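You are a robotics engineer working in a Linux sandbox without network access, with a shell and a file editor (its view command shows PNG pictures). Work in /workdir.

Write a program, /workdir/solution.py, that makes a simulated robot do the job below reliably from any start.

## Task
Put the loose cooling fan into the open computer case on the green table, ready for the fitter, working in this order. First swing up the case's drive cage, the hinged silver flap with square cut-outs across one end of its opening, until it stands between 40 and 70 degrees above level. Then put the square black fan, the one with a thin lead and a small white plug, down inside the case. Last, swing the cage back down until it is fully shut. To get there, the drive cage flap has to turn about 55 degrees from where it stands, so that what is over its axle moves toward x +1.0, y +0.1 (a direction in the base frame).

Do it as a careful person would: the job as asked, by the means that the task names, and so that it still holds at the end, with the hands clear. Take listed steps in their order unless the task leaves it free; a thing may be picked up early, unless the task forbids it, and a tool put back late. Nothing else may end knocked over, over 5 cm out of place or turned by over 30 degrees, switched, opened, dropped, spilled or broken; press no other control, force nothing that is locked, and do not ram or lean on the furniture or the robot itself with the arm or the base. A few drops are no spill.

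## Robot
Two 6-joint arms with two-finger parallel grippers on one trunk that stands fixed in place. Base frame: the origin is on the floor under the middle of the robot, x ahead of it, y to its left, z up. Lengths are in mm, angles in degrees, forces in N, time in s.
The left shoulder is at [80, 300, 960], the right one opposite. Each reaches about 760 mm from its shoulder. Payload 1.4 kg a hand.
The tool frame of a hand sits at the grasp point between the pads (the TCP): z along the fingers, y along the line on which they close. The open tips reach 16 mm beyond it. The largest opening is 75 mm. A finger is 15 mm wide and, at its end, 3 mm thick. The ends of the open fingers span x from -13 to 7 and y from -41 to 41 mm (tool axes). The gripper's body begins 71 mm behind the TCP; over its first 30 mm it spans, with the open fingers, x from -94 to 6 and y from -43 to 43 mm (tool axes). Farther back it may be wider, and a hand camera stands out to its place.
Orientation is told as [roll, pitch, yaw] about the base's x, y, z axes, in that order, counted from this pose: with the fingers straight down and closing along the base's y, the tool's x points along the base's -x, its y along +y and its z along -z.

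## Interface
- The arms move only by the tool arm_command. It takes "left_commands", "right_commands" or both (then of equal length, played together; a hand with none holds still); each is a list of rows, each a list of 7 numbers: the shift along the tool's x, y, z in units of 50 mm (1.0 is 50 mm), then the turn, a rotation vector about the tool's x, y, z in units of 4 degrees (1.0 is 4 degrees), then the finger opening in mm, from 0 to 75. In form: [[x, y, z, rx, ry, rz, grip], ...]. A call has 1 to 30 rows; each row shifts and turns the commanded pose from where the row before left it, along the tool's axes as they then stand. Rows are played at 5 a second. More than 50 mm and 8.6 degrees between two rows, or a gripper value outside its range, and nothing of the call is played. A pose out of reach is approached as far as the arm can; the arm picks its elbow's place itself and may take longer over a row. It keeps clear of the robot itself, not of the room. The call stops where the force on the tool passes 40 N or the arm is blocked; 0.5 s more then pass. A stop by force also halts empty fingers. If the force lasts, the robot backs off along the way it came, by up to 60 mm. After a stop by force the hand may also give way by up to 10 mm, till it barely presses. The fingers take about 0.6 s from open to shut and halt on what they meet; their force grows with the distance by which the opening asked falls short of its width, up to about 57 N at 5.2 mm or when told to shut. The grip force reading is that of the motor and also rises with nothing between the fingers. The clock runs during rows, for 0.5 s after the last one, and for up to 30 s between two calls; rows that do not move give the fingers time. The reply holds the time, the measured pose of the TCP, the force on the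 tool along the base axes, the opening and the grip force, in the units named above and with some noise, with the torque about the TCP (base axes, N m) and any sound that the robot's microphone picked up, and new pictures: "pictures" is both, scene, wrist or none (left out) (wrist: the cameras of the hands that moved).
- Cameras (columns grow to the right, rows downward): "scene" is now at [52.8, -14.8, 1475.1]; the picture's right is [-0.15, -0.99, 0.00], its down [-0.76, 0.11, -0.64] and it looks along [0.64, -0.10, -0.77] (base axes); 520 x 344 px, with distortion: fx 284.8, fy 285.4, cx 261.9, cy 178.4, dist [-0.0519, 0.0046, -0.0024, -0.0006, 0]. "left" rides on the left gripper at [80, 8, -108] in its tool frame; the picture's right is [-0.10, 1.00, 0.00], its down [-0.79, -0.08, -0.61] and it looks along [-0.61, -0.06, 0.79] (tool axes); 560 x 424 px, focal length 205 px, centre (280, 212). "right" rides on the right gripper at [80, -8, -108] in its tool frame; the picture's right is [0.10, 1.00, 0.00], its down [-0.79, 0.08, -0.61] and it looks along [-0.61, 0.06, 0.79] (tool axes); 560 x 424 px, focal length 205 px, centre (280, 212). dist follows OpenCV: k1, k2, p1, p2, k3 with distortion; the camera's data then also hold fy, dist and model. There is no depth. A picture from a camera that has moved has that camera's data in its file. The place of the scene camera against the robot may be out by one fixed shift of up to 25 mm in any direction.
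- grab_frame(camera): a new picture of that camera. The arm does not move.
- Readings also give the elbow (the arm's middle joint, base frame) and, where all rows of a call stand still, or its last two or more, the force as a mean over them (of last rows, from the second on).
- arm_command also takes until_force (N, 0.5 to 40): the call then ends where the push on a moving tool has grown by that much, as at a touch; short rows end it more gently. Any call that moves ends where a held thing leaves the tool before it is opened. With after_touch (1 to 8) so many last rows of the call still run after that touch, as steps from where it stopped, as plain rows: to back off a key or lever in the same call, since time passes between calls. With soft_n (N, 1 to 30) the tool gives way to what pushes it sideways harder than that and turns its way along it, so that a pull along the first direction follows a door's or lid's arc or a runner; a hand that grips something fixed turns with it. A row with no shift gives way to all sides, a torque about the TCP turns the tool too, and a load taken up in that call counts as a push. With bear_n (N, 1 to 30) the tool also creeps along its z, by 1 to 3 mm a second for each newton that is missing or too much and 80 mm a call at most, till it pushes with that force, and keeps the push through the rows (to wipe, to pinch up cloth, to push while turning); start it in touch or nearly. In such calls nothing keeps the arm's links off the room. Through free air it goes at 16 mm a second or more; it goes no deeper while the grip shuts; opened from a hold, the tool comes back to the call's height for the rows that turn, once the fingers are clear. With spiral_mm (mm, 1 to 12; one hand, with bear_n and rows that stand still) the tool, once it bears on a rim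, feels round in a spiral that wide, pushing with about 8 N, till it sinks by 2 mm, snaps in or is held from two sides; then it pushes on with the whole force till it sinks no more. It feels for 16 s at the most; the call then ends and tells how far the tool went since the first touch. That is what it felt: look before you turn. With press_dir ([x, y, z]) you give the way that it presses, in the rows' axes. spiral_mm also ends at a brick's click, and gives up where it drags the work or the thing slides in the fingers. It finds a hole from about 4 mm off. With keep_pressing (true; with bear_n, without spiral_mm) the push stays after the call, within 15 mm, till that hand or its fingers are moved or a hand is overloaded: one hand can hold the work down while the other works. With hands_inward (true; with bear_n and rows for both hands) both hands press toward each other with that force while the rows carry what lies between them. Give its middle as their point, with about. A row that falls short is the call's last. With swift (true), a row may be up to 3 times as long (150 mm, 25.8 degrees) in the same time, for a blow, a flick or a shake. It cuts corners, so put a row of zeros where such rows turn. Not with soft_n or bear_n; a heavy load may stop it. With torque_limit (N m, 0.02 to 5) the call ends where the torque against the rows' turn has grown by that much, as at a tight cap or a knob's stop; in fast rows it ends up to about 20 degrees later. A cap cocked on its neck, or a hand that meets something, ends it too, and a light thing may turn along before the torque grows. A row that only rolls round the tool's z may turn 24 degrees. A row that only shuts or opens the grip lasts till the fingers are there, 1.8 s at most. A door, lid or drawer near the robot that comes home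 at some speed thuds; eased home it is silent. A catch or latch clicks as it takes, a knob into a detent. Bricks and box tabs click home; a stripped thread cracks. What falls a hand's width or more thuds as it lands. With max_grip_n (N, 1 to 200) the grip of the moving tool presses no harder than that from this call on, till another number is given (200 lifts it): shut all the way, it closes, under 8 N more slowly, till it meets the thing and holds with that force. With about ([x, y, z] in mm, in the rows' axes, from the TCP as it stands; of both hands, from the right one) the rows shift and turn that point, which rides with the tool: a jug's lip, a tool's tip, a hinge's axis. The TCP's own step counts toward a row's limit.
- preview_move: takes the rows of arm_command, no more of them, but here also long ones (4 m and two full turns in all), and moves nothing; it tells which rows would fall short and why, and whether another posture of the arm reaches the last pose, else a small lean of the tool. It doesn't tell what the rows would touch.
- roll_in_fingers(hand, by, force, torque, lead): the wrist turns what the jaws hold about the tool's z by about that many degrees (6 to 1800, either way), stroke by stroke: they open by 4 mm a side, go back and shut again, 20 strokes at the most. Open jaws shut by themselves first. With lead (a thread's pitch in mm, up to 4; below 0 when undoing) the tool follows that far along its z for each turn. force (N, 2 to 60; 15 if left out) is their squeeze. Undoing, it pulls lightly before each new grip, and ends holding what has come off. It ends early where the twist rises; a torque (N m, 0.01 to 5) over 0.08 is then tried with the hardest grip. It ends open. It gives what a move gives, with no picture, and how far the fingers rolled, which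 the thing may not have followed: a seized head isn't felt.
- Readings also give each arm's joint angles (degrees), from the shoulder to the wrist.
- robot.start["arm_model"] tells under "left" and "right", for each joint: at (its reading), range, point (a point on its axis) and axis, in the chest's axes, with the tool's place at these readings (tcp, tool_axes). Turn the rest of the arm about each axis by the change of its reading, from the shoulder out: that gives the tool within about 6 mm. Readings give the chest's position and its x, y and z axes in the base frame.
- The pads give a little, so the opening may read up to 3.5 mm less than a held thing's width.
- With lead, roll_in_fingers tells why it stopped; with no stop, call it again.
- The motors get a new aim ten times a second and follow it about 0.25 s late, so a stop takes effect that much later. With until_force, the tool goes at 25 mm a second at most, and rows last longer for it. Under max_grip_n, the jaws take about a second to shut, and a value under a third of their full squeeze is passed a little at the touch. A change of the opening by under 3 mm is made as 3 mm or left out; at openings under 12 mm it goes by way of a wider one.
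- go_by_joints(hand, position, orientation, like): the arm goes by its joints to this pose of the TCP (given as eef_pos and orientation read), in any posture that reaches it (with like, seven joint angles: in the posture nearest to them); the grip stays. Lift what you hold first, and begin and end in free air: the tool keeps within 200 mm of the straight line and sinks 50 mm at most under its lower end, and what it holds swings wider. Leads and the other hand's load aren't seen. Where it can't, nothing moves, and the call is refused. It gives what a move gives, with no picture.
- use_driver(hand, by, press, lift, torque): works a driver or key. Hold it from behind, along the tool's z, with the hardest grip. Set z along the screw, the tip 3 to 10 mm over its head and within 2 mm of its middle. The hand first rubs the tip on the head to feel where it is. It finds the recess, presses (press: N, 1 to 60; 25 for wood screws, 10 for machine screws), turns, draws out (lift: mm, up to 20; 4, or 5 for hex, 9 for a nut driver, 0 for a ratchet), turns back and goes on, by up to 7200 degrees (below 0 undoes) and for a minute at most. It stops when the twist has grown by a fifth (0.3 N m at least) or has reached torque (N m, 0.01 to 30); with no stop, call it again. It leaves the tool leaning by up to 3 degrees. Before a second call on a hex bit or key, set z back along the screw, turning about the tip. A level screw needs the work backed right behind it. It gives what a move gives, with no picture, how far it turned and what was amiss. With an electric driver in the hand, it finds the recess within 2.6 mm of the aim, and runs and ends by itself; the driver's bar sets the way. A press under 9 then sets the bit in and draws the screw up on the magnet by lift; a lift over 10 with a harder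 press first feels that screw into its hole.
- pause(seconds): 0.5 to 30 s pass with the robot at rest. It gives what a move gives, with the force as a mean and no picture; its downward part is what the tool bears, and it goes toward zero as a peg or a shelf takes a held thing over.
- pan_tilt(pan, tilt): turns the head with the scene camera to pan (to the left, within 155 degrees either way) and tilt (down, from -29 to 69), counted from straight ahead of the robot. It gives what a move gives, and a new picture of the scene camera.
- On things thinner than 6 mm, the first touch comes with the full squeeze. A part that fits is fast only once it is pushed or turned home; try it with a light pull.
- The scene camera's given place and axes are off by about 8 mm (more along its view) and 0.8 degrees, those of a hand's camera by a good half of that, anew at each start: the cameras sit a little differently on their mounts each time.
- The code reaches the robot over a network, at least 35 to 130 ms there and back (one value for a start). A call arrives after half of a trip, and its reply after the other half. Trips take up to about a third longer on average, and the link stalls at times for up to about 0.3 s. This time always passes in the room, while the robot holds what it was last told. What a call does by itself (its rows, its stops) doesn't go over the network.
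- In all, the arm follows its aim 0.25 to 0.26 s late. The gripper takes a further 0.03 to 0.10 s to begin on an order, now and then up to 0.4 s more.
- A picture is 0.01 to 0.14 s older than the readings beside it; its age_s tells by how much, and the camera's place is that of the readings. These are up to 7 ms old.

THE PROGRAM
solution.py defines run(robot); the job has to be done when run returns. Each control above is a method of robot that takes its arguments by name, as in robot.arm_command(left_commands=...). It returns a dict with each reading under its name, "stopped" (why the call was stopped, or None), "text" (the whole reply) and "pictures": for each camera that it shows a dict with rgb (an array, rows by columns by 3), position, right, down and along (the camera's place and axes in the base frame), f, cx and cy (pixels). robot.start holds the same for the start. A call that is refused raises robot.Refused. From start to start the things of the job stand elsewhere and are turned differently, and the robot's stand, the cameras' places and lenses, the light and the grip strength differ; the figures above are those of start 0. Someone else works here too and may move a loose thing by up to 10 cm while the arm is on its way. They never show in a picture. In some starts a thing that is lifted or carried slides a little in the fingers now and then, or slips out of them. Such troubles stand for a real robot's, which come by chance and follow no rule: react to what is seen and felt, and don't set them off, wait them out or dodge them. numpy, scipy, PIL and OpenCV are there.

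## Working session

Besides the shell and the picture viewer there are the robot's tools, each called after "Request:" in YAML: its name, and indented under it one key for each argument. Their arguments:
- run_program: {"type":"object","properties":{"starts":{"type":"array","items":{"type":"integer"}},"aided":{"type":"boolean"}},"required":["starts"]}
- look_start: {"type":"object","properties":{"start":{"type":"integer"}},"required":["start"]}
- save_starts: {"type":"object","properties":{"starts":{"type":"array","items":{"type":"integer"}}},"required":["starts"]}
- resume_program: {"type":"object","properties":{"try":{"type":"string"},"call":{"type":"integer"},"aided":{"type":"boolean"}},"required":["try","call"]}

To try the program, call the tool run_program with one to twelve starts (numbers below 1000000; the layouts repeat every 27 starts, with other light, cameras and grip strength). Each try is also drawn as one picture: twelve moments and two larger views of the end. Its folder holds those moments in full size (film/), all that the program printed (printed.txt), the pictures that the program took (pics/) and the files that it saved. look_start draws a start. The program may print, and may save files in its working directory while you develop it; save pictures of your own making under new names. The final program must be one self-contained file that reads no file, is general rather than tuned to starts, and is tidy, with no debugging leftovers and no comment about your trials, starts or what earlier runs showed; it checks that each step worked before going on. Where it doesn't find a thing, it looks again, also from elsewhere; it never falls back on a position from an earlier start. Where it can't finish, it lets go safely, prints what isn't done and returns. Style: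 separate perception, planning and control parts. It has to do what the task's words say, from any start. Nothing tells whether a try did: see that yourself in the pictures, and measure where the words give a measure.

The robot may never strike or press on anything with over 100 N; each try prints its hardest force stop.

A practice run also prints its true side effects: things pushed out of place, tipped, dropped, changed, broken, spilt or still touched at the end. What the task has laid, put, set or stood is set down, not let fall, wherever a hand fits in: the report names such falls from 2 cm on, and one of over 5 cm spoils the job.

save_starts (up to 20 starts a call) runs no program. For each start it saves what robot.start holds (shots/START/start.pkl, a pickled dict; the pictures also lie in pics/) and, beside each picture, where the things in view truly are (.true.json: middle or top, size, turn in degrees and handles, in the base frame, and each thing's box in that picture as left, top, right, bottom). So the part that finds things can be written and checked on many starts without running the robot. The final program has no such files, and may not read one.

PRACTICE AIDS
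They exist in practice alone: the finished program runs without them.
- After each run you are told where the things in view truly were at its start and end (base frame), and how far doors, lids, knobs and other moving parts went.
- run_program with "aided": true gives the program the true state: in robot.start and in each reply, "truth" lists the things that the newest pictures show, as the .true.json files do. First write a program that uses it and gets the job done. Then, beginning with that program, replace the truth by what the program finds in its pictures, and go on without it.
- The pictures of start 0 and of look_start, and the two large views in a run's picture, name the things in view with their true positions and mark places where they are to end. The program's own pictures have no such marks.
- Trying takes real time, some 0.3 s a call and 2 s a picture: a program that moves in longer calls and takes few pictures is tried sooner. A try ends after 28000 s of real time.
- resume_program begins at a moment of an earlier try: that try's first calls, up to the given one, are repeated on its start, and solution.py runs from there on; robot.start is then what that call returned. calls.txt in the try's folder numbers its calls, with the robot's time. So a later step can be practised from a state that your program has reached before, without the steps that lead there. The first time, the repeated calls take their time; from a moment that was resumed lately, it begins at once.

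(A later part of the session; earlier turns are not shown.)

```bash
cd /workdir/dev; cat p5*.py
```

```text
UNFIT = 1000
OPEN_ANGLE = 55
CARRY_HEIGHT = RIM_HEIGHT + LEAD_HANG


def case_solids(case, angle=None):
    """The case with its parts and, if an angle is given, its flap lifted by that much."""
    flap = [] if angle is None else [(case @ flap_pose(angle), box) for box in FLAP_BOXES]
    return [(case, box) for box in CASE_WALLS + CASE_PARTS] + flap


def table_solid(pose):
    """The table under a thing that stands on it."""
    return upright(pose), (-900, 900, -900, 900, -60, 0)


def strain(arm, poses, held, solids, room=25, ease=10):
    """A cost for poses with less room to a solid or less ease at a joint limit; UNFIT or more where they can't be."""
    slacks = arm.slacks(poses)
    costs = np.maximum(ease - slacks, 0).max(axis=1) ** 2 / 10 + np.where(slacks.min(axis=1) < 1, 3 * UNFIT, 0)
    free = slacks.min(axis=1) > -10
    distances = clearances(arm.balls(poses[free], held), solids)
    costs[free] += (20 * np.maximum(1 - distances / room, 0) ** 2).sum(axis=0) + UNFIT * (distances.min(axis=0) < 4)
    return costs


def optimise(cost_of, low, high, count=6000):
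    """The values within the bounds that cost least, and their cost; cost_of takes rows of values."""
    chance = np.random.default_rng(0)
    low, high = np.array(low, float), np.array(high, float)
    values = chance.uniform(low, high, (count, len(low)))
    for spread in (0.1, 0.06, 0.03, 0.015):
        best = values[np.argsort(cost_of(values))[:20]]
        varied = chance.normal(np.repeat(best, count // 80, axis=0), spread * (high - low))
        values = np.vstack([best, np.clip(varied, low, high)])
    costs = cost_of(values)
    return values[costs.argmin()], costs.min()


def way_across(arm, start, goal, held, solids):
    """A way through free air, arched as much as the solids call for."""
    ways = {arch: arm.sweep(start, goal, arch) for arch in (0, 6, 12, 20, 30)}
    return ways[min(ways, key=lambda arch: strain(arm, np.array(ways[arch]), held, solids, 50).mean() + arch / 10)]


def plan_peek(arm, spot, solids):
    """A tool pose from which the hand's camera sees a spot on the table well, and its cost."""
    bearing = np.degrees(np.arctan2(*(spot[:3, 3] - arm.root)[1::-1]))
    liked, leeway = np.array([30, 0, 120, 0, 15]), np.array([15, 25, 25, 15, 20])

    def poses_at(values):
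        turned = tool_poses(spot[:3, 3], bearing + values[:, 3], values[:, 4], 0)
        return turned @ frames(-values[:, :3], (0, 0, 0))

    def cost_of(values):
        habit = (((values - liked) / leeway) ** 2).sum(axis=1)
        return habit + strain(arm, poses_at(values), hand_balls(75), solids, room=60)

    values, cost = optimise(cost_of, (0, -60, 100, -40, 0), (70, 60, 220, 40, 70), count=2000)
    return poses_at(values[None])[0], cost


@dataclass
class Stroke:
    """A way to work the flap: the tool's touch point stays at a contact point (x, z) of the flap's section.

    Its style is the place along the edge, within span, the tool's heading, and its tilt when shut and when open.
    """
    opening: float
    touch: tuple
    contact: tuple
    span: tuple

    def poses(self, case, styles, angle):
        along, heading, low, high = np.atleast_2d(styles).T
        points = np.column_stack(np.broadcast_arrays(self.contact[0], along, self.contact[1]))
        tilt = low + (high - low) * np.clip(angle / OPEN_ANGLE, 0, 1)
        return case @ tool_poses(carry(flap_pose(angle), points), heading, tilt, 90) @ frame(-np.array(self.touch))

    def angle_at(self, case, tool):
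        """The flap's angle at which its contact point would lie by the tool's touch point."""
        x, _, z = carry(inverse(case @ HINGE) @ tool, self.touch)
        return np.degrees(np.arctan2(z, -x) - np.arctan2(self.contact[1] - HINGE[2, 3], HINGE[0, 3] - self.contact[0]))

    def plan(self, arm, case, angles):
        """The style that suits the arm best at these angles."""
        balls, solids = hand_balls(self.opening), case_solids(case)

        def cost_of(styles):
            habit = (((styles - (np.mean(self.span), 0, 60, 68)) / (np.ptp(self.span) / 2, 10, 6, 8)) ** 2).sum(axis=1)
            return habit + sum(strain(arm, self.poses(case, styles, angle), balls, solids) for angle in angles)

        return optimise(cost_of, (self.span[0], -30, 48, 50), (self.span[1], 30, 72, 90), count=2000)[0]


# The lower of the open fingers goes in between the tray's walls; shut fingers lie over the edge.
LIFTING = Stroke(opening=64, touch=(0, -32, 16), contact=(42, 153), span=(24, 38))
LOWERING = Stroke(opening=0, touch=(0, -7, -9), contact=(22, 158), span=(-90, 55))


# The fan is wider than the hand opens. A shallow pinch on its wall stands it on edge; then its faces can be clasped.
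CLASP_OPENING, RELEASE_OPENING = 45, 62
HOVER = 20


@dataclass
class Pinch:
    """A pinch on the top of the lying fan's wall at -y.

    The open fingers come down around the y of middle till their tips are at the height, and are told to go on by press.
    """
    opening: float
    middle: float
    height: float
    press: float

    def pose(self, flip, lean):
        """The tool's pose in the fan's frame, leaning along the wall."""
        pose = FINGERS_DOWN @ turn_z(flip) @ turn_y(-lean)
        tips = carry(pose, FINGERTIP)
        lowest = tips[tips[:, 2].argmin()]
        touch = tips.mean(axis=0) + min(1, lean / 20) * (lowest - tips.mean(axis=0))
        return shifted(pose, (-touch[0], self.middle, self.height - lowest[2]))


# The inner finger bears on the rotor. On the label's side it has only a narrow gap, and would jam in it if pressed.
ROTOR_PINCH = Pinch(opening=20, middle=-39, height=23, press=6)
LABEL_PINCH = Pinch(opening=12, middle=-40.5, height=19.5, press=-1)


def clasp(along, lean):
    """The tool's pose in the standing fan's frame for holding it by its faces at a place along its upper edge."""
    return inverse(STANDING) @ tool_pose((along, 0, 71), 0, lean, 0)


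def way_to_clasp(goal):
    """The tool's poses from well over a standing fan down to the clasp."""
    return [shifted(goal @ frame((0, 0, -back)), (0, 0, up)) for back, up in ((45, 30), (45, 10), (22, 0), (0, 0))]


def loaded_balls(grasp):
    """The balls of the hand and of the fan that it holds."""
    fan = np.column_stack([carry(inverse(grasp), FAN_BALLS[:, :3]), FAN_BALLS[:, 3]])
    return np.vstack([hand_balls(CLASP_OPENING), fan])


def plan_placement(arm, case, angle, grasp, yaw, count=12000):
    """The tool's pose that stands the fan beside the cooler at about this yaw, upright and low, and its cost."""
    held, solids = loaded_balls(grasp), case_solids(case, angle)

    def fans_at(values):
        places, turns = values[:, :3] + (0, 0, BOARD_HEIGHT), values[:, 3:]
        fans = frames((0, 0, 0), turns * (0, 0, 1)) @ frames((0, 0, 0), turns * (1, 1, 0)) @ STANDING
        places[:, 2] -= ((box_corners(FAN_BOX) - FAN_MIDDLE) @ fans[:, 2, :3].T).min(axis=0)
        fans[:, :3, 3] = places - fans[:, :3, :3] @ FAN_MIDDLE
        return case @ fans

    def cost_of(values):
        amiss = 2.5 * values[:, 2] + ((values[:, 3:5] / (1.5, 4)) ** 2).sum(axis=1)
        return strain(arm, fans_at(values) @ grasp, held, solids) + amiss

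    values, cost = optimise(cost_of, (-130, -130, 0, -8, -25, yaw - 25), (-55, -95, 18, 8, 25, yaw + 25), count)
    return fans_at(values[None])[0] @ grasp, cost


@dataclass
class Hold:
    """A clasp with which the fan can be stood into the case, the fan's yaw in there, and the cost."""
    grasp: np.ndarray
    yaw: float
    cost: float


def plan_holds(arm, case, angle):
    """All holds that will do, the best first."""
    holds = []
    for along, lean, yaw in itertools.product((-25, 0, 25), range(20, 57, 6), (0, 90)):
        _, cost = plan_placement(arm, case, angle, clasp(along, lean), yaw, 4000)
        if cost < UNFIT:
            holds.append(Hold(clasp(along, lean), yaw, cost + abs(along) / 3 + yaw / 20))
            if DEBUG: holds[-1].name = along, lean, yaw
    if DEBUG: print('holds', len(holds), *[f"{h.name}:{round(h.cost)}" for h in sorted(holds, key=lambda hold: hold.cost)[:3]])
    return sorted(holds, key=lambda hold: hold.cost)


def choose_hold(arm, fan, holds, solids):
    """Of the holds, the one that suits the standing fan best; None if none will do."""
    ways = [np.array(way_to_clasp(fan @ hold.grasp)) for hold in holds]
    costs = [hold.cost + strain(arm, way, hand_balls(75), solids).max() for way, hold in zip(ways, holds)]
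    if DEBUG: print('hold', holds[np.argmin(costs)].name, np.round(costs[:6]))
    return holds[np.argmin(costs)] if min(costs) < UNFIT else None


def rolling(fan, goals, roll):
    """Step by step, the lying fan's poses as it hovers to each goal (x, y, yaw) and rolls up by the angle."""
    start = np.array([*fan[:2, 3], yaw_of(fan)])
    moves = goals - start
    moves[:, 2] = (moves[:, 2] + 180) % 360 - 180
    steps = [(start + moves * (s * (2 - s), s * (2 - s), s), on_edge(s * roll)) for s in np.linspace(0, 1, 6)]
    return np.array([table_poses(places, fan[2, 3] + HOVER) @ rolled for places, rolled in steps])


def table_poses(places, height):
    """Level poses at this height for rows of x, y and yaw."""
    return frames(places * (1, 1, 0) + (0, 0, height), places * (0, 0, 1))


def way_off_pinch(fans):
    """For the pinched fan's poses, the shifts that take the fingers out of its face and up."""
    faces = np.reshape(fans, (-1, 4, 4))[:, :3, 2] * (1, 1, 0)
    return np.array([frames(out * faces + (0, 0, up), (0, 0, 0)) for out, up in ((12, 3), (28, 8), (35, 40))])


def plan_standing(arm, fan, pinch, leads, grasp, solids, room, misses):
    """The wall to pinch, the tool's pose for it, and the fan's poses as it is stood up; None if there is no way.

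    On the wall that its lead leaves the fan won't stand. Where it lies too badly, the plan only moves and turns it so
    that it can be stood up next time. The more tries have missed, the more readily another plan than the best is chosen.
    """
    def cost_at(poses):
        return strain(arm, poses, hand_balls(CLASP_OPENING), solids, room=35, ease=np.array([10, 10, 30, 24, 18, 10]))

    bearing = np.degrees(np.arctan2(*(fan[:3, 3] - arm.root)[1::-1]))
    offsets = lattice(range(-140, 41, 20), range(-100, 41, 20), range(-36, 37, 12))
    goals = offsets + (*fan[:2, 3], bearing)
    afterward = way_to_clasp(shifted(STANDING @ grasp, (15, 0, 5)))[::3] + [turn_z(180) @ pinch.pose(180, 35)]
    habit = ((offsets / (50, 50, 15)) ** 2).sum(axis=1) + np.maximum(80 - room(goals[:, :2]), 0) ** 2 / 10
    habit += sum(strain(arm, table_poses(goals, fan[2, 3]) @ pose, hand_balls(75), solids) for pose in afterward)
    least, plan, chance = UNFIT, None, np.random.default_rng(misses)
    for wall, flip, lean in itertools.product(range(0, 360, 90), (0, 180), range(5, 56, 10)):
        turned, tool = fan @ turn_z(wall), pinch.pose(flip, lean)
        taking = cost_at(frames([(0, 0, 0), (0, 0, 50), (12, 0, 30)], (0, 0, 0)) @ turned @ tool).max()
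        for roll, spin in ((90, 0), (0, 0), (0, 90), (0, -90)):
            foot = (wall + 180 if roll else wall - flip - spin) % 360
            costs = habit + taking + (lean / 10) ** 2 + 60 * (roll == 0) + chance.uniform(0, 10 * misses)
            costs += 400 * leads[foot] ** 2 / (1 + misses / 4)
            good = costs < least
            if good.any():
                steps = rolling(turned, goals[good] + (0, 0, flip + spin), roll)
                last = steps[-1] @ tool
                poses = [*steps[1:] @ tool, shifted(last, (0, 0, -HOVER)), way_off_pinch(steps[-1])[-1] @ last]
                costs = costs[good] + np.max([cost_at(pose) for pose in poses], axis=0)
                if costs.min() < least:
                    least, plan = costs.min(), (wall, tool, steps[:, costs.argmin()])
                    if DEBUG: note = wall, flip, lean, 'roll', roll, spin, 'foot', foot, leads[foot], offsets[good][costs.argmin()], arm.joints(last)[costs.argmin()].round(), arm.joints((turned @ tool)[None])[:, 2].round()
    if DEBUG: print('standing', round(least), *(note if plan else ()))
    return plan


def plan_side_look(arm, fan, grasp, solids):
    """The tool's pose beside the grasp from which the camera sees a face of the standing fan.

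    Also gives the fan's pose with that face as its top, and its pose with x pointing away from the arm.
    """
    faces = np.array([fan, fan @ TURNED_OVER])
    fan = faces[np.argmax(faces[:, :2, 0] @ (fan[:3, 3] - arm.root)[:2])]
    poses = np.array([shifted(fan @ grasp @ frame((0, 0, -45)), 85 * face[:3, 2]) for face in faces])
    best = np.argmin(strain(arm, poses, hand_balls(75), solids) + (0, 200))
    return poses[best], faces[best], fan


def way_up(arm, start, grasp, solids, rise, wish):
    """A clear way on which the fan rises from the tool's start pose, and its cost.

    On each level the fan may step aside and the hand may tip outward; wish gives a cost for the fan's places.
    """
    steps, tips = np.arange(-90, 91, 15), np.arange(0, 76, 5)
    shape = len(steps), len(steps), len(tips)
    grid = lattice(steps, steps, tips)
    middle = carry(start @ inverse(grasp), FAN_MIDDLE)
    outward = unit(np.cross(middle - arm.root, (0, 0, 1)))
    level_poses = frames(middle + grid * (1, 1, 0), np.outer(grid[:, 2], outward)) @ shifted(start, -middle)
    levels = np.linspace(0, rise, round(rise / 20) + 1)
    totals = [np.where(grid.any(axis=1), np.inf, 0).reshape(shape)]
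    sidestep = -0.3 * np.abs(np.mgrid[-1:2, -1:2, -1:2]).sum(axis=0)
    for level in levels[1:]:
        total = ndimage.grey_erosion(totals[-1], structure=sidestep, mode="constant", cval=np.inf).ravel()
        open_cells = total < total.min() + UNFIT
        poses = frame((0, 0, level)) @ level_poses[open_cells]
        total[open_cells] += strain(arm, poses, loaded_balls(grasp), solids, room=30)
        total[~open_cells] = np.inf
        total += wish(middle + grid * (1, 1, 0) + (0, 0, level))
        totals.append(total.reshape(shape))
    cells = [np.array(np.unravel_index(totals[-1].argmin(), shape))]
    for total in totals[-2::-1]:
        near = np.clip(cells[-1] + lattice(*[(0, -1, 1)] * 3).astype(int), 0, np.array(shape) - 1)
        cells.append(near[np.argmin(total[tuple(near.T)] + 0.3 * np.abs(near - cells[-1]).sum(axis=1))])
    poses = level_poses[np.ravel_multi_index(np.transpose(cells[::-1]), shape)]
    return [shifted(pose, (0, 0, level)) for pose, level in zip(poses, levels)], totals[-1].min()


def fan_middle(case, tool, grasp):
    """The middle of the held fan in the case's frame."""
    return carry(inverse(case) @ tool @ inverse(grasp), FAN_MIDDLE)


def in_case(case, tool, margin=30):
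    """Whether the tool is within the case or close to it."""
    place = carry(inverse(case), tool[:3, 3])
    return np.all(place + margin > CASE_BOX[0::2]) and np.all(place - margin < CASE_BOX[1::2])


def way_off_table(arm, case, angle, tool, grasp):
    """The tool's way up beside the case, away from the table's edge and from the flap, and its cost."""

    def wish(places):
        x, _, z = carry(inverse(case), places).T
        return (z > 100) * (x + 70) ** 2 / 800

    solids = case_solids(case, angle) + [table_solid(tool @ inverse(grasp))]
    return way_up(arm, tool, grasp, solids, CARRY_HEIGHT - fan_middle(case, tool, grasp)[2], wish)


def way_in(arm, case, angle, hold, height):
    """The tool's way from where the fan is at this height over the table down to the board, and its cost.

    The fan keeps well within the rim till the plug has sunk below it, then moves beside the cooler.
    """
    placement, _ = plan_placement(arm, case, angle, hold.grasp, hold.yaw)

    def wish(places):
        x, y, z = carry(inverse(case), places).T
        lane = np.interp(z, (RIM_HEIGHT + 100, RIM_HEIGHT + 160), (-95, -65))
        return (z > RIM_HEIGHT + 50) * (np.maximum(np.abs(x + 55) - 20, 0) ** 2 + (y - lane) ** 2) / 200

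    rise = height - fan_middle(case, placement, hold.grasp)[2]
    way, cost = way_up(arm, placement, hold.grasp, case_solids(case, angle), rise, wish)
    return way[::-1], cost


def halved(way):
    """The way with a pose added halfway between any two."""
    return [blend(first, second, share) for first, second in zip(way, way[1:]) for share in (0.5, 1)]
```

```bash
cd /workdir/dev; cat p7*.py
```

```text
class Unfinished(Exception):
    """A step of the job can't be done."""


PARKED = {"left": tool_pose((280, 470, 1050), 30, 20, 0), "right": tool_pose((350, -450, 1000), -25, 10, 0)}
SURVEY_POSES = [tool_pose((-110, -10, 270), -10, 45, 90), tool_pose((-120, 10, 300), -15, 50, 90)]
HEAD_POSES = [(0, 50), (-20, 47), (20, 47)]
ACROSS_EDGE = (0, 1, 1, 1, 0, 0)


class Job:
    """The steps of the job: the left hand works the flap, the right one moves the fan."""

    def __init__(self, robot):
        self.robot = robot
        self.left, self.right = Hand(robot, "left"), Hand(robot, "right")
        self.case, self.angle, self.floor, self.table = None, 0, None, None
        self.hold, self.trail, self.last_spots, self.misses = None, [], [], 0

    @property
    def solids(self):
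        case = [] if self.case is None else case_solids(self.case, self.angle)
        return case + [table_solid(on_table((0, 0)))]

    def park(self, hand):
        hand.set_trim(np.eye(4))
        hand.travel(PARKED[hand.side], self.solids, grip=75)

    def clear_view(self):
        """Raises both hands straight up, out of whatever they are in, and takes them aside."""
        for hand in (self.left, self.right):
            hand.move([shifted(hand.pose, (0, 0, 115))], 20)
            hand.calibrate()
            self.park(hand)
            hand.calibrate()

    # Finding things

    def overviews(self):
        """Views of the scene camera that show the case, with its pose in them, from one head pose after another."""
        for pan, tilt in HEAD_POSES:
            reply = self.robot.pan_tilt(pan=pan, tilt=tilt)
            view = View(reply["pictures"]["scene"])
            fit = spot_case(view, self.angle)
            if DEBUG: note_scene(reply, view); print('scene', len(_views), round(fit.share, 2), ps(fit.pose))
            if fit.share > GOOD_FIT:
                yield view, upright(fit.pose)

    def find_case(self):
        for _, self.case in self.overviews():
            return
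        raise Unfinished("the computer case is not to be seen")

    def sight_case(self, hand, angle, shift):
        """Corrects the case's place and the hand's trim by a look; gives the view, or None if it tells nothing."""
        view = hand.look()
        fit = fit_case(view, self.case, angle, shift)
        if DEBUG: print('  case fit', len(_views), round(fit.share, 2), fit.shown)
        if fit.share < GOOD_FIT or fit.shown < 70:
            return None
        self.case = hand.align(fit.pose, self.case)
        view.pose = hand.pose @ hand.mount
        if DEBUG: print('     trim', rotation_vector(hand.arm.trim).round(1), ps(self.case))
        return view

    def survey(self):
        """Takes the case's place, the flap's angle and a picture of the case's floor with the left hand's camera."""
        for pose in SURVEY_POSES * 2:
            self.left.set_trim(np.eye(4))
            self.left.travel(self.case @ pose, self.solids, grip=0)
            view = self.sight_case(self.left, None, 18)
            if view:
                angle, share = measure_flap(view, self.case)
                if DEBUG: print('flap', angle, round(share, 2), 'true', flap_now(self.left))
                if share > 0.55:
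                    self.angle, self.floor = angle, floor_picture(view, self.case)
                    return
            self.park(self.left)
            self.find_case()
        raise Unfinished("the drive cage can't be made out")

    def find_fan(self):
        """The fan's pose on the table, spotted from above, and a close view of it; None twice if it isn't there."""
        hand = self.right
        for overview, case in self.overviews():
            overview.pose = self.case @ inverse(case) @ overview.pose
            overview.cover(carry(self.case, box_corners(CASE_BOX)), 1)
            self.table = TableMap(overview, self.case[2, 3] + FAN_MIDDLE[2])
            spots = self.last_spots + self.table.dark_spots(hand.arm.root, 720)
            for spot, aside in itertools.product(spots, (0, -90)):
                pose, cost = plan_peek(hand.arm, shifted(spot, (0, aside, 0)), self.solids)
                if cost < UNFIT and hand.travel(pose, self.solids):
                    view = hand.look()
                    view.cover(carry(self.case, box_corners(CASE_BOX)), 1)
                    fan = confirm_fan(view, spot)
                    if DEBUG: print('  ', fan_truth(hand))
                    if fan is not None:
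                        return fan, view
            self.park(hand)
        return None, None

    # Working the flap

    def drive(self, stroke, style, goal, leash, stride):
        """Leads the left hand along the flap's arc, a few degrees at a time, to the goal or till it is held."""
        hand, holds = self.left, 0
        sense = np.sign(goal - stroke.angle_at(self.case, hand.pose))
        for _ in range(45):
            angle = stroke.angle_at(self.case, hand.pose)
            if DEBUG: print('   drive', round(angle, 1), ps(inverse(hand.pose) @ hand.aim))
            if sense * (goal - angle) < 2 or holds > 2:
                return
            ahead = stroke.poses(self.case, style, angle + np.clip(goal - angle, -5, 5))
            if not hand.follow(ahead, stride, leash, ACROSS_EDGE):
                holds += 1 if hand.reply["stopped"] else 3

    def lift_flap(self):
        """Slips a finger under the flap's edge and swings it up."""
        hand, entry = self.left, self.angle - 17
        style = LIFTING.plan(hand.arm, self.case, (entry, self.angle, 30, OPEN_ANGLE + 5))

        def before_edge(distance):
            return LIFTING.poses(self.case, style, entry)[0] @ frame((0, 0, -distance))

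        hand.travel(before_edge(60), self.solids, grip=LIFTING.opening)
        if not self.sight_case(hand, self.angle, 6):
            return
        if hand.follow([before_edge(d) for d in (45, 45, 32, 22, 12, 0)], 8, 35, ACROSS_EDGE):
            self.drive(LIFTING, style, OPEN_ANGLE, leash=75, stride=6)
            self.angle = max(self.angle, LIFTING.angle_at(self.case, hand.pose))
        hand.draw_back(60, 0)

    def lower_flap(self, goal):
        """Draws the flap down to about the goal; to shut it, it is eased home and pressed."""
        hand = self.left
        style = LOWERING.plan(hand.arm, self.case, np.linspace(goal, self.angle + 8, 4))
        over = shifted(LOWERING.poses(self.case, style, self.angle)[0], (0, 0, 30))
        hand.travel(over @ frame((0, 0, -65)), self.solids, grip=LOWERING.opening)
        if hand.follow([over @ frame((0, 0, -d)) for d in (55, 25, 0)], 12, 45, ACROSS_EDGE):
            if self.angle > 15:
                self.drive(LOWERING, style, max(goal + 6, 15), leash=75, stride=6)
            if goal == 0:
                self.drive(LOWERING, style, -20, leash=32, stride=0.5)
        hand.draw_back(25, 40)

    def set_flap(self, goal, tolerance):
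        """Turns the flap until it is seen to stand at the goal."""
        self.survey()
        for _ in range(5):
            if abs(self.angle - goal) > tolerance:
                if self.angle < goal:
                    self.lift_flap()
                else:
                    self.lower_flap(goal)
                self.survey()
        self.park(self.left)
        if abs(self.angle - goal) > tolerance:
            raise Unfinished(f"the drive cage stands at {self.angle:.0f} degrees instead of {goal}")

    # Moving the fan

    def sight_fan(self, fan, shift, turn):
        """The fan's pose by a look near where it is expected; None if it isn't there."""
        fit = fit_fan(self.right.look(), fan, shift, turn)
        if DEBUG: print('  fan fit', len(_views), round(fit.share, 2), fit.shown, ps(fit.pose), ps(inverse(fan) @ fit.pose), fan_truth(self.right))
        return fit.pose if fit.share > 0.5 and fit.shown > 60 else None

    def pinch_fan(self, fan, tool, pinch):
        """Closes in on the lying fan by sight and pinches its wall; false if it has gone or isn't held."""
        hand = self.right
        hand.travel(shifted(fan @ tool, (0, 0, 50)), self.solids, grip=40)
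        for height, shift in ((40, 8), (20, 4)):
            hand.settle(shifted(fan @ tool, (0, 0, height)))
            fan = self.sight_fan(fan, shift, 2.5)
            if fan is None:
                return False
        hand.wait(3, grip=pinch.opening)
        hand.follow([shifted(fan @ tool, (0, 0, height)) for height in (15, 11, 8, 5)], 10)
        hand.follow([shifted(fan @ tool, (0, 0, -pinch.press))] * 2, 3)
        hand.wait(5, grip=0)
        if DEBUG: print('pinched', hand.opening, carry(inverse(fan), (hand.pose - fan @ tool)[:3, 3] + fan[:3, 3]).round(1), (hand.aim - hand.pose)[:3, 3].round(1))
        return hand.opening > 0.5

    def stand_fan_up(self, fan, view, grasp):
        """Rolls the lying fan up on edge just over the table and lets it go; its pose if it stands, else None."""
        hand, label_up = self.right, shows_label(view, fan)
        pinch, leads = LABEL_PINCH if label_up else ROTOR_PINCH, lead_chances(view, fan, label_up)
        room = self.table.room_around(fan)
        plan = plan_standing(hand.arm, upright(fan), pinch, leads, grasp, self.solids, room, self.misses)
        if plan is None:
            raise Unfinished("the fan lies where the hand can't take it")
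        wall, tool, steps = plan
        rolled = False
        if self.pinch_fan(fan @ turn_z(wall), tool, pinch):
            tool = inverse(upright(fan) @ turn_z(wall)) @ hand.pose
            rolled = hand.move([shifted(step @ tool, (0, 0, 5)) for step in steps], 14) and hand.opening > 0.5
            if DEBUG: print('   roll', hand.reply['clock'], (hand.pose - steps[-1] @ tool)[:3, 3].round(1), hand.opening, fan_truth(hand))
            self.sink_fan(steps[-1] @ tool if rolled else hand.pose)
        self.misses += not rolled
        hand.release(pinch.opening if hand.opening > 0.5 else 0)
        fan = hand.pose @ inverse(tool)
        hand.follow(way_off_pinch(fan)[:, 0] @ hand.pose, 12)
        return fan if rolled and is_standing(fan) else None

    def sink_fan(self, hover):
        """Lowers the pinched fan from the tool's hovering pose till it touches the table."""
        hand = self.right
        for depth in range(8, HOVER + 17, 5):
            goal = shifted(hover, (0, 0, -depth))
            if hand.opening < 0.5 or not hand.follow([goal], 6) or hand.pose[2, 3] - goal[2, 3] > 3.5:
                if DEBUG: print('   sunk', hand.reply['clock'], depth, (hand.pose - goal)[:3, 3].round(1), (hand.aim - hand.pose)[:3, 3].round(1), hand.opening, fan_truth(hand))
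                return

    def holds_fan(self):
        return self.right.grasp is not None and self.right.opening > 15

    def take_fan(self, fan, holds):
        """Looks at the standing fan from the side and clasps it; false if it has gone or isn't held."""
        hand = self.right
        pose, face, fan = plan_side_look(hand.arm, fan, holds[0].grasp, self.solids)
        hand.travel(pose, self.solids + [(fan, FAN_BOX)], grip=75)
        seen = self.sight_fan(face, 12, 5)
        if seen is None:
            return False
        fan = seen @ inverse(face) @ fan
        self.hold = choose_hold(hand.arm, fan, holds, self.solids)
        if self.hold is None:
            raise Unfinished("the fan stands where the hand can't take it")
        grasp = self.hold.grasp
        hand.move([shifted(hand.aim, (0, 0, 30))], 15)
        if hand.follow(way_to_clasp(fan @ grasp), 15) and hand.settle(fan @ grasp, within=3):
            hand.wait(3, grip=CLASP_OPENING)
            hand.wait(5, grip=0)
            if DEBUG: print('clasped', hand.opening, ps(inverse(fan @ grasp) @ hand.pose)); hand.look()
            hand.grasp, self.trail = grasp, [hand.pose]
        return self.holds_fan()

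    def carry_fan(self, way, stride, leash=45):
        """Follows the way as long as the fan is held and nothing holds the hand back."""
        for pose in way:
            free = self.right.follow([pose], stride, leash)
            if DEBUG: note_carry(self, pose, free)
            if not (free and self.holds_fan()):
                return False
            self.trail.append(pose)
        return True

    def bring_fan(self):
        """Lifts the fan till its lead hangs clear of the rim and takes it over the case; false if it fails."""
        hand = self.right
        up, cost = way_off_table(hand.arm, self.case, self.angle, hand.pose, hand.grasp)
        if DEBUG: print('way up', round(cost))
        if cost >= 3 * UNFIT:
            return False
        if not self.carry_fan(up[1:-1:2] + up[-1:], 10):
            return False
        down, cost = way_in(hand.arm, self.case, self.angle, self.hold, CARRY_HEIGHT)
        if DEBUG: print('way in', round(cost))
        across = way_across(hand.arm, hand.pose, down[0], loaded_balls(hand.grasp), self.solids)
        return cost < 3 * UNFIT and self.carry_fan(across[2:-1:3] + across[-1:], 12) and hand.wait(10)

    def lower_fan(self):
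        """Lowers the fan, by sight while it is over the rim, till it touches down; false if it doesn't get there."""
        hand, sighted, way = self.right, False, []
        for height in range(CARRY_HEIGHT, RIM_HEIGHT + 60, -60):
            if not self.carry_fan(way[1:4], 8):
                return False
            sighted = bool(self.sight_case(hand, self.angle, 12)) or sighted
            way, cost = way_in(hand.arm, self.case, self.angle, self.hold, height)
            if DEBUG: print('way in', height, round(cost), held_truth(self), 'to', fan_middle(self.case, way[-1], hand.grasp).round())
            if cost >= 3 * UNFIT:
                return False
        return sighted and self.touch_down(way)

    def touch_down(self, way):
        """Takes the fan down the way and on till it stands; if held up, tries again a little farther out or in."""
        hand = self.right
        planned = way[-1][2, 3]
        way, outward = way + [shifted(way[-1], (0, 0, -25))], unit(way[-1][:3, 2] * (1, 1, 0))
        for aside, first in ((0, 0), (10, -5), (-10, -5), (0, -5)):
            steps = [shifted(pose, aside * outward) for pose in way[first:]]
            self.carry_fan(steps[:1] + halved(steps), 5, leash=35)
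            short = hand.pose[2, 3] - planned
            if DEBUG: hand.look(); print('down', aside, round(short), held_truth(self))
            if short < 12 or not self.holds_fan():
                break
            hand.relax()
        return short < 30

    def let_go(self, arrived):
        """Sets a held fan down, back on the table unless it has arrived, and takes the hand away."""
        hand = self.right
        while self.trail and self.holds_fan() and not arrived:
            hand.follow([self.trail.pop()], 10)
        hand.release(RELEASE_OPENING)
        hand.move([shifted(hand.aim, (0, 0, 35))], 8)
        hand.grasp, hand.grip = None, CLASP_OPENING
        self.last_spots = [] if self.case is None or in_case(self.case, hand.pose, 0) else [on_table(hand.pose[:3, 3])]
        while self.trail and in_case(self.case, hand.pose):
            if self.trail[-1][2, 3] > hand.pose[2, 3]:
                hand.follow(self.trail[-1:], 10)
            self.trail.pop()
        self.trail = []
        hand.draw_back(40, 30)
        if DEBUG: hand.look(); print('out', fan_truth(hand))
        self.park(hand)

    # The steps

    def open_cage(self):
        self.clear_view()
        self.find_case()
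        self.set_flap(OPEN_ANGLE, tolerance=10)

    def put_fan_in(self):
        """Fetches the fan, again if it is lost, until it is seen in the case."""
        empty, holds = self.floor, plan_holds(self.right.arm, self.case, self.angle)
        if not holds:
            raise Unfinished("the hand can't reach into the case")
        for _ in range(12):
            fan, view = self.find_fan()
            if view:
                if not is_standing(fan):
                    fan = self.stand_fan_up(fan, view, holds[0].grasp)
                taken = fan is not None and self.take_fan(fan, holds)
                self.let_go(arrived=taken and self.bring_fan() and self.lower_fan())
                if not taken:
                    continue
            self.set_flap(OPEN_ANGLE, tolerance=12)
            if fan_has_come(empty, self.floor):
                return
            if not view:
                raise Unfinished("the fan is to be seen neither on the table nor in the case")
        raise Unfinished("the fan did not get into the case")

    def shut_cage(self):
        self.set_flap(0, tolerance=1)

    def give_up(self):
        """Sets down what is held and takes both hands out of the way."""
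        self.left.aim, self.right.aim = self.left.pose, self.right.pose
        self.let_go(arrived=False)
        self.left.draw_back(40, 30)
        self.park(self.left)


def run(robot):
    job = Job(robot)
    steps = [("swing the drive cage up", job.open_cage),
             ("put the fan into the case", job.put_fan_in),
             ("shut the drive cage", job.shut_cage)]
    for number, (_, step) in enumerate(steps):
        try:
            step()
        except (Unfinished, robot.Refused) as problem:
            print(f"Not done: {'; '.join(name for name, _ in steps[number:])}. Reason: {problem}.")
            job.give_up()
            return
```

```bash
cd /workdir/dev; cat p0.py p1.py p2.py
```

```text
"""Put the loose fan into the open computer case: lift the drive cage, set the fan down, shut the cage.

Lengths are in mm and angles in degrees. Poses are 4 x 4 matrices, in the base frame unless named otherwise.
"""
import contextlib
import itertools
from dataclasses import dataclass

import cv2
import numpy as np
from scipy import ndimage
from scipy.spatial.transform import Rotation


# ----------------------------------------------------------------------------------------------
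# Geometry
# ----------------------------------------------------------------------------------------------

def frame(position=(0, 0, 0), turn=(0, 0, 0)):
    """A pose from a position and a rotation vector."""
    pose = np.eye(4)
    pose[:3, :3] = cv2.Rodrigues(np.radians(np.array(turn, float)))[0]
    pose[:3, 3] = position
    return pose


def frames(positions, turns):
    """Many poses from rows of positions and of rotation vectors."""
    positions, turns = np.broadcast_arrays(np.asarray(positions, float), np.asarray(turns, float))
    poses = np.tile(np.eye(4), (len(positions), 1, 1))
    poses[:, :3, :3] = Rotation.from_rotvec(np.radians(turns)).as_matrix()
    poses[:, :3, 3] = positions
    return poses


def lattice(*axes):
    """All combinations of the values, one to a row."""
    return np.array(list(itertools.product(*axes)), float)


def turn_x(angle):
    return frame(turn=(angle, 0, 0))


def turn_y(angle):
    return frame(turn=(0, angle, 0))


def turn_z(angle):
    return frame(turn=(0, 0, angle))


def inverse(pose):
    back = np.eye(4)
    back[:3, :3] = pose[:3, :3].T
    back[:3, 3] = -pose[:3, :3].T @ pose[:3, 3]
    return back


def carry(pose, points):
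    """Points of the pose's own frame, told in its parent frame."""
    return np.asarray(points, float) @ pose[:3, :3].T + pose[:3, 3]


def shifted(pose, shift):
    return frame(shift) @ pose


def rotation_vector(pose):
    return np.degrees(Rotation.from_matrix(pose[:3, :3]).as_rotvec())


def gap(first, second):
    """Distance and angle between two poses."""
    step = inverse(first) @ second
    return np.linalg.norm(step[:3, 3]), np.linalg.norm(rotation_vector(step))


def blend(first, second, share):
    step = inverse(first) @ second
    return first @ frame(step[:3, 3] * share, rotation_vector(step) * share)


def yaw_of(pose):
    return np.degrees(np.arctan2(pose[1, 0] - pose[0, 1], pose[0, 0] + pose[1, 1]))


def upright(pose):
    """The pose with its lean taken out."""
    return frame(pose[:3, 3], (0, 0, yaw_of(pose)))


def unit(vectors):
    vectors = np.asarray(vectors, float)
    return vectors / np.maximum(np.linalg.norm(vectors, axis=-1, keepdims=True), 1e-9)


def box_corners(box):
    """The corners of a box given as (x0, x1, y0, y1, z0, z1)."""
    return lattice(box[0:2], box[2:4], box[4:6])


FINGERS_DOWN = turn_y(180)


# ----------------------------------------------------------------------------------------------
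# Shapes of the things and of the hand
# ----------------------------------------------------------------------------------------------

def circle(x, y, z, radius, sides):
    angles = np.linspace(0, 2 * np.pi, sides + 1)
    return [(x + radius * np.cos(a), y + radius * np.sin(a), z) for a in angles]


def rectangle(x0, x1, y0, y1, z):
    return [(x0, y0, z), (x1, y0, z), (x1, y1, z), (x0, y1, z), (x0, y0, z)]


TABLE_HEIGHT = 780

# The case's frame lies on the table under its middle, with x toward the flap's hinge.
RIM_HEIGHT = 160
CASE_BOX = (-190, 195, -188, 185, 0, RIM_HEIGHT)
HINGE = frame((151, 0, 157))
CASE_LINES = [
    ([(-172, -163, 158), (-172, 77, 158)], 1),
    ([(-185.8, 170, 158), (-185.8, -178, 158)], 1),
    ([(20, -166.5, 158), (-166, -166.5, 158)], 1),
    ([(-180, -188, 158.6), (180, -188, 158.6)], 0),
    ([(-180, 185, 158.6), (180, 185, 158.6)], 0),
    ([(-38, 150.3, 157.3), (40, 150.3, 157.3)], 1),
    ([(-160, 78.5, 149.2), (-39.3, 78.5, 149.2), (-39.3, 148, 149.2)], 1),
    ([(41.4, 148, 154.7), (41.4, 108, 154.7)], 1),
    (circle(-71, -20.7, 71, 16.6, 24), 1),
    (circle(-71, -20.7, 71, 8.4, 12), 1),
    (circle(-71, -20.7, 72, 38.4, 32), -1),
]
FLAP_LINES = [
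    ([(24.3, 90, 153.4), (24.3, -160, 153.4)], 1),
    (rectangle(110.1, 145.5, 33.5, 69, 154.8), -1),
    (rectangle(106.8, 145.5, -33.9, 4, 154.8), -1),
    (rectangle(67.7, 145.5, -101.3, -65.1, 154.8), -1),
    (rectangle(67.7, 145.5, -160.9, -131, 154.8), -1),
]
RAISED_FLAP_LINES = [
    ([(22.6, 90, 158.7), (22.6, -160, 158.7)], -1),
    ([(22, -35, 147.7), (22, -160, 147.7)], 1),
    ([(26, -21, 128), (120, -21, 128)], 0),
]
CASE_WALLS = [
    (-192, -176, -188, 185, 0, RIM_HEIGHT), (151, 195, -188, 185, 0, RIM_HEIGHT),
    (-186, 195, -188, -180, 0, RIM_HEIGHT), (-186, 195, 150, 185, 0, RIM_HEIGHT),
    (-186, 195, -188, -166, 150, RIM_HEIGHT), (-192, -171, -188, 185, 150, RIM_HEIGHT),
]
CASE_PARTS = [
    (-176, -39, 78, 150, 0, 150),  # power supply
    (41, 151, 103, 150, 0, 156),  # optical drive bay
    (-113, -29, -62, 21, 0, 75),  # processor cooler
    (-176, -135, -70, 78, 0, 50),  # sockets
    (-3, 22, -90, 48, 0, 35),  # memory
]
BOARD_HEIGHT = 22
FLAP_BOXES = [(22, 151, -163, 95, 147, 158), (22, 151, -32, 90, 124, 158)]

# The fan's frame lies under the middle of its lower face.
FAN_BOX = (-40, 40, -40, 40, 0, 25)
FAN_MIDDLE = np.array([0, 0, 12.5])
FAN_RINGS = [(circle(0, 0, 25, 38, 32), -1), (circle(0, 0, 23.5, 15.6, 16), 0)]
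FAN_BALLS = np.array([(x, y, z, 6) for x in (-35, 0, 35) for y in (-35, 0, 35) for z in (6, 19)], float)
LEAD_ROOT = (-34, -40, 2)
LEAD_HANG = 260  # from the fan's middle to its hanging plug

FINGERTIP = np.array([(6, 0, 16), (-7, 0, 16)], float)


def flap_pose(angle):
    """Where the flap's shape lies in the case's frame when it is lifted by the angle."""
    return HINGE @ turn_y(angle) @ inverse(HINGE)


def on_edge(angle):
    """The fan's pose over a point of the table when it is rolled up about its x from lying (0) to standing (90)."""
    height = FAN_BOX[3] * np.sin(np.radians(angle)) + FAN_MIDDLE[2] * np.cos(np.radians(angle))
    return frame((0, 0, height), (-angle, 0, 0)) @ frame(-FAN_MIDDLE)


STANDING = on_edge(90)
TURNED_OVER = inverse(STANDING) @ turn_z(180) @ STANDING


def on_table(place):
    """The level pose on the table under a place."""
    return frame((place[0], place[1], TABLE_HEIGHT))


def is_standing(fan):
    return abs(fan[2, 2]) < 0.5


def fan_lines(eye):
    """The fan's edges that show from a place given in its frame."""
    lines = list(FAN_RINGS)
    for side in map(turn_z, range(0, 360, 90)):
        top, foot = (carry(side, [(40, -36, z), (40, 36, z)]) for z in (25, 0))
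        facing = eye @ side[:3, 0]
        lines += [(top, -1 if facing < 20 else 0)] + [(foot, -1)] * int(facing > 60)
    return lines


def finger_lines(opening):
    """The fingers' outline as a hand's camera sees it, in the tool frame."""
    edges = [[(6, 3, 13), (6, 6.7, -9)], [(6, 7.9, -14), (6, 21.3, -46)],
             [(-8, -0.3, 12), (-42, 1.7, -25)], [(5, 0.8, 15.8), (5, 2.4, 15.8)]]
    return [([(x, side * (opening / 2 + y), z) for x, y, z in edge], 0) for side in (1, -1) for edge in edges]


def hand_hulls(opening):
    """Convex parts of the hand that cover its camera's picture, in the tool frame."""
    finger = [(6, 0, 16), (6, 3, 16), (-8, 0, 16), (6, 25, -60), (6, 0, -60), (-70, 0, -60), (-70, 25, -60)]
    fingers = [[(x, side * (opening / 2 + y), z) for x, y, z in finger] for side in (1, -1)]
    return fingers + [box_corners((-90, 7, -45 - opening / 4, 45 + opening / 4, -140, -56))]


def hand_balls(opening):
    """Balls (x, y, z, radius) that fill the hand with its camera, in the tool frame."""
    finger = [(3, 1.5, 13, 3), (-4, 1.5, 13, 3), (1, 3, 0, 5), (-13, 3, -2, 5), (-1, 5, -18, 7), (-28, 5, -20, 7),
              (-4, 10, -40, 11), (-30, 10, -42, 11), (-56, 10, -43, 11),
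              (-6, 12, -60, 13), (-42, 12, -60, 13), (-84, 12, -59, 14)]
    fingers = [(x, side * (opening / 2 + y), z, radius) for side in (1, -1) for x, y, z, radius in finger]
    rails = [(x, y, -76, 14) for x in (-7, -46, -85) for y in (-34, 0, 34)]
    body = [(-44, 0, z, 34) for z in (-105, -135, -166)]
    camera = [(15, 0, -122, 14), (45, 0, -122, 14), (84, 0, -120, 25)]
    return np.array(fingers + rails + body + camera)


# ----------------------------------------------------------------------------------------------
# Perception
# ----------------------------------------------------------------------------------------------

class Wire:
    """Points on a thing's edges, each with the edge's direction and the side that is brighter."""

    def __init__(self, points, tangents, signs):
        self.points, self.tangents, self.signs = points, tangents, signs

    @classmethod
    def from_lines(cls, lines, spacing):
        """Each line is (corners, sign); sign 1: brighter to the left of its run, -1: right, 0: either."""
        points, tangents, signs = [], [], []
        for corners, sign in lines:
            corners = np.array(corners, float)
            for start, end in zip(corners, corners[1:]):
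                count = max(1, round(np.linalg.norm(end - start) / spacing))
                points += [start + (end - start) * (i + 0.5) / count for i in range(count)]
                tangents += [unit(end - start)] * count
                signs += [sign] * count
        return cls(np.array(points), np.array(tangents), np.array(signs, float))

    def moved(self, pose):
        return Wire(carry(pose, self.points), self.tangents @ pose[:3, :3].T, self.signs)

    def part(self, chosen):
        return Wire(self.points[chosen], self.tangents[chosen], self.signs[chosen])

    def __add__(self, other):
        return Wire(np.vstack([self.points, other.points]), np.vstack([self.tangents, other.tangents]),
                    np.concatenate([self.signs, other.signs]))


class View:
    """One picture with its camera and the pixels that nothing known covers."""

    def __init__(self, picture, pose=None):
        self.rgb = np.ascontiguousarray(picture["rgb"])
        self.pose = self.stated_pose(picture) if pose is None else pose
        self.focal = np.array([picture["f"], picture.get("fy", picture["f"])])
        self.centre = np.array([picture["cx"], picture["cy"]]) - 0.5
        self.lens = np.array(picture.get("dist", np.zeros(5)), float)
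        grey = self.rgb.astype(np.float32).mean(axis=2)
        self.tone = cv2.GaussianBlur(np.log(grey + 0.25 * grey.mean()), (0, 0), 0.7)
        self.free = np.zeros(grey.shape, np.uint8)
        self.free[3:-3, 3:-3] = 1

    @staticmethod
    def stated_pose(picture):
        pose = frame(picture["position"])
        axes = np.array([picture["right"], picture["down"], picture["along"]]).T
        pose[:3, :3] = Rotation.from_matrix(axes).as_matrix()
        return pose

    def pixels(self, local):
        """Where points given in the camera's frame show."""
        depth = np.maximum(local[..., 2], 1.0)
        a, b = local[..., 0] / depth, local[..., 1] / depth
        k1, k2, p1, p2, k3 = self.lens
        r2 = np.minimum(a * a + b * b, 2.5)
        radial = 1 + r2 * (k1 + r2 * (k2 + r2 * k3))
        column = a * radial + 2 * p1 * a * b + p2 * (r2 + 2 * a * a)
        row = b * radial + 2 * p2 * a * b + p1 * (r2 + 2 * b * b)
        return np.clip(np.stack([column, row], -1) * self.focal + self.centre, -9000, 9000)

    def project(self, points):
        return self.pixels(carry(inverse(self.pose), points))

    def cover(self, points, margin=3):
        """Marks the convex outline of these points as covered."""
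        hull = cv2.convexHull(np.round(self.project(points)).astype(np.int32))
        cv2.fillConvexPoly(self.free, hull, 0)
        cv2.polylines(self.free, [hull], True, 0, 2 * margin + 1)

    @staticmethod
    def sample(image, pixels, method=cv2.INTER_LINEAR):
        grid = pixels.reshape(len(pixels), -1, 2).astype(np.float32)
        return cv2.remap(image, grid, None, method).reshape(pixels.shape[:-1] + image.shape[2:])

    def colours(self, pixels):
        """Red, green and blue at the pixels."""
        return np.moveaxis(self.sample(cv2.blur(self.rgb, (3, 3)).astype(np.float32), pixels), -1, 0)

    def shows(self, pixels):
        return self.sample(self.free, pixels, cv2.INTER_NEAREST) > 0

    def outline(self, wire, poses):
        """Pixels of the wire's points at one or many poses, and normals toward the left of each run."""
        local = inverse(self.pose) @ poses
        axes = np.swapaxes(local[..., :3, :3], -1, -2)
        points = wire.points @ axes + local[..., None, :3, 3]
        pixels = self.pixels(points)
        along = unit(self.pixels(points + wire.tangents @ axes) - pixels)
        return pixels, np.stack([along[..., 1], -along[..., 0]], -1)


@dataclass
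class Fit:
    pose: np.ndarray
    hits: float
    shown: int

    @property
    def share(self):
        return self.hits / max(self.shown, 1)

    @property
    def merit(self):
        return self.hits - 0.4 * self.shown


def contrast_scores(view, wire, poses, blur):
    """For each pose, how well the picture steps in brightness across the wire's edges."""
    tone = cv2.GaussianBlur(view.tone, (0, 0), blur)
    scores = []
    for batch in np.array_split(poses, len(poses) // 1000 + 1):
        pixels, normals = view.outline(wire, batch)
        left, right = pixels + 1.2 * blur * normals, pixels - 1.2 * blur * normals
        step = np.tanh((view.sample(tone, left) - view.sample(tone, right)) / 0.4)
        step = np.where(wire.signs == 0, 0.5 * np.abs(step), wire.signs * step)
        scores.append((step * (view.shows(left) & view.shows(right))).sum(axis=1))
    return np.concatenate(scores)


def find_edges(view, wire, pose, reach):
    """Seeks the picture's edge across each wire point: normals, offsets, strengths and what shows."""
    pixels, normals = view.outline(wire, pose)
    offsets = np.arange(-reach - 1, reach + 1.1, 0.5)
    line = pixels[:, None] + offsets[:, None] * normals[:, None]
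    along = normals[:, None, ::-1] * (1, -1)
    profile = sum(view.sample(view.tone, line + side * along) for side in (-1, 0, 1)) / 3
    slope = profile[:, 2:] - profile[:, :-2]
    slope = np.where(wire.signs[:, None] == 0, np.abs(slope), wire.signs[:, None] * slope)
    before, middle, after = slope[:, :-2], slope[:, 1:-1], slope[:, 2:]
    offsets = offsets[2:-2]
    peak = (middle >= before) & (middle > after) & (middle > 0.02) & view.shows(line[:, 2:-2])
    merit = peak * np.tanh(middle / 0.2) * np.exp(-(offsets / reach) ** 2)
    best = np.arange(len(pixels)), merit.argmax(axis=1)
    bend = np.minimum(before[best] - 2 * middle[best] + after[best], -1e-6)
    found = offsets[best[1]] + np.clip(0.25 * (before[best] - after[best]) / bend, -0.25, 0.25)
    shown = view.shows(pixels)
    return normals, found, shown * peak[best] * np.tanh(middle[best] / 0.08), shown


def refine(view, wire, pose, prior, reaches=(8, 6, 4, 3, 2, 2)):
    """Draws the wire onto the picture's edges, held loosely to the prior."""
    for reach in reaches:
        normals, found, strength, _ = find_edges(view, wire, pose, reach)
        state = prior.state_of(pose)
        pixels = view.project(carry(pose, wire.points))
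        nudged = [view.project(carry(prior.pose_at(state + step), wire.points)) for step in np.eye(6) * 0.01]
        rates = np.stack([((moved - pixels) * normals).sum(axis=1) for moved in nudged], axis=1) / 0.01
        change = np.zeros(6)
        for _ in range(4):
            weight = 0.5 * strength / (1 + ((found - rates @ change) / (0.4 * reach)) ** 2) ** 2
            weighted = rates.T * weight / (0.4 * reach) ** 2
            change = np.linalg.solve(weighted @ rates + np.eye(6), weighted @ found - state)
        pose = prior.pose_at(state + change)
    return judge(view, wire, pose)


def judge(view, wire, pose):
    _, found, strength, shown = find_edges(view, wire, pose, 2)
    return Fit(pose, float((strength * np.exp(-(found / 1.2) ** 2)).sum()), int(shown.sum()))


class Prior:
    """Where a thing is expected, and by how much it may be shifted and turned about a pivot frame."""

    def __init__(self, pose, pivot, shift, turn):
        self.pivot, self.rest = pivot, inverse(pivot) @ pose
        self.spread = np.concatenate([np.broadcast_to(shift, 3), np.broadcast_to(turn, 3)]).astype(float)

    def pose_at(self, state):
        step = state * self.spread
        return self.pivot @ frame(step[:3], step[3:]) @ self.rest

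    def poses_at(self, states):
        steps = states * self.spread
        return self.pivot @ frames(steps[:, :3], steps[:, 3:]) @ self.rest

    def state_of(self, pose):
        step = inverse(self.pivot) @ pose @ inverse(self.rest)
        return np.concatenate([step[:3, 3], rotation_vector(step)]) / self.spread


def distinct(outlines, scores, apart, count):
    """The best-scoring outlines that lie at least so many pixels from each better one."""
    left, chosen = np.argsort(-scores), []
    while len(left) and len(chosen) < count:
        chosen.append(left[0])
        left = left[np.abs(outlines[left] - outlines[left[0]]).mean(axis=1) > apart]
    return chosen


def search(view, wire, prior, blurs=(6, 4, 2.5), count=4000, kept=16):
    """The best fit within the prior: many poses are scored, the good ones varied, the best refined."""
    chance = np.random.default_rng(0)
    sparse = wire.part(slice(None, None, max(1, len(wire.points) // 150)))
    pixels, normals = view.outline(sparse, prior.pose_at(np.zeros(6)))
    marks = view.shows(pixels)
    if marks.sum() < 10:
        return Fit(prior.pose_at(np.zeros(6)), 0, 0)
    states, spread = np.zeros((1, 6)), 1.0
    for blur in blurs:
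        varied = np.repeat(states, count // len(states), axis=0)
        states = np.vstack([states, varied + spread * chance.normal(size=varied.shape)])
        poses = prior.poses_at(states)
        scores = contrast_scores(view, sparse, poses, blur) - 0.15 * (states ** 2).sum(axis=1)
        offsets = (view.outline(sparse.part(marks), poses)[0] * normals[marks]).sum(axis=2)
        states = states[distinct(offsets, scores, 0.5 * blur, 3 * kept)]
        spread *= 0.4
    fits = [refine(view, wire, prior.pose_at(state), prior) for state in states[:kept]]
    best = max(fits, key=lambda fit: fit.merit)
    return refine(view, wire, best.pose, prior, (3, 2, 2))
```

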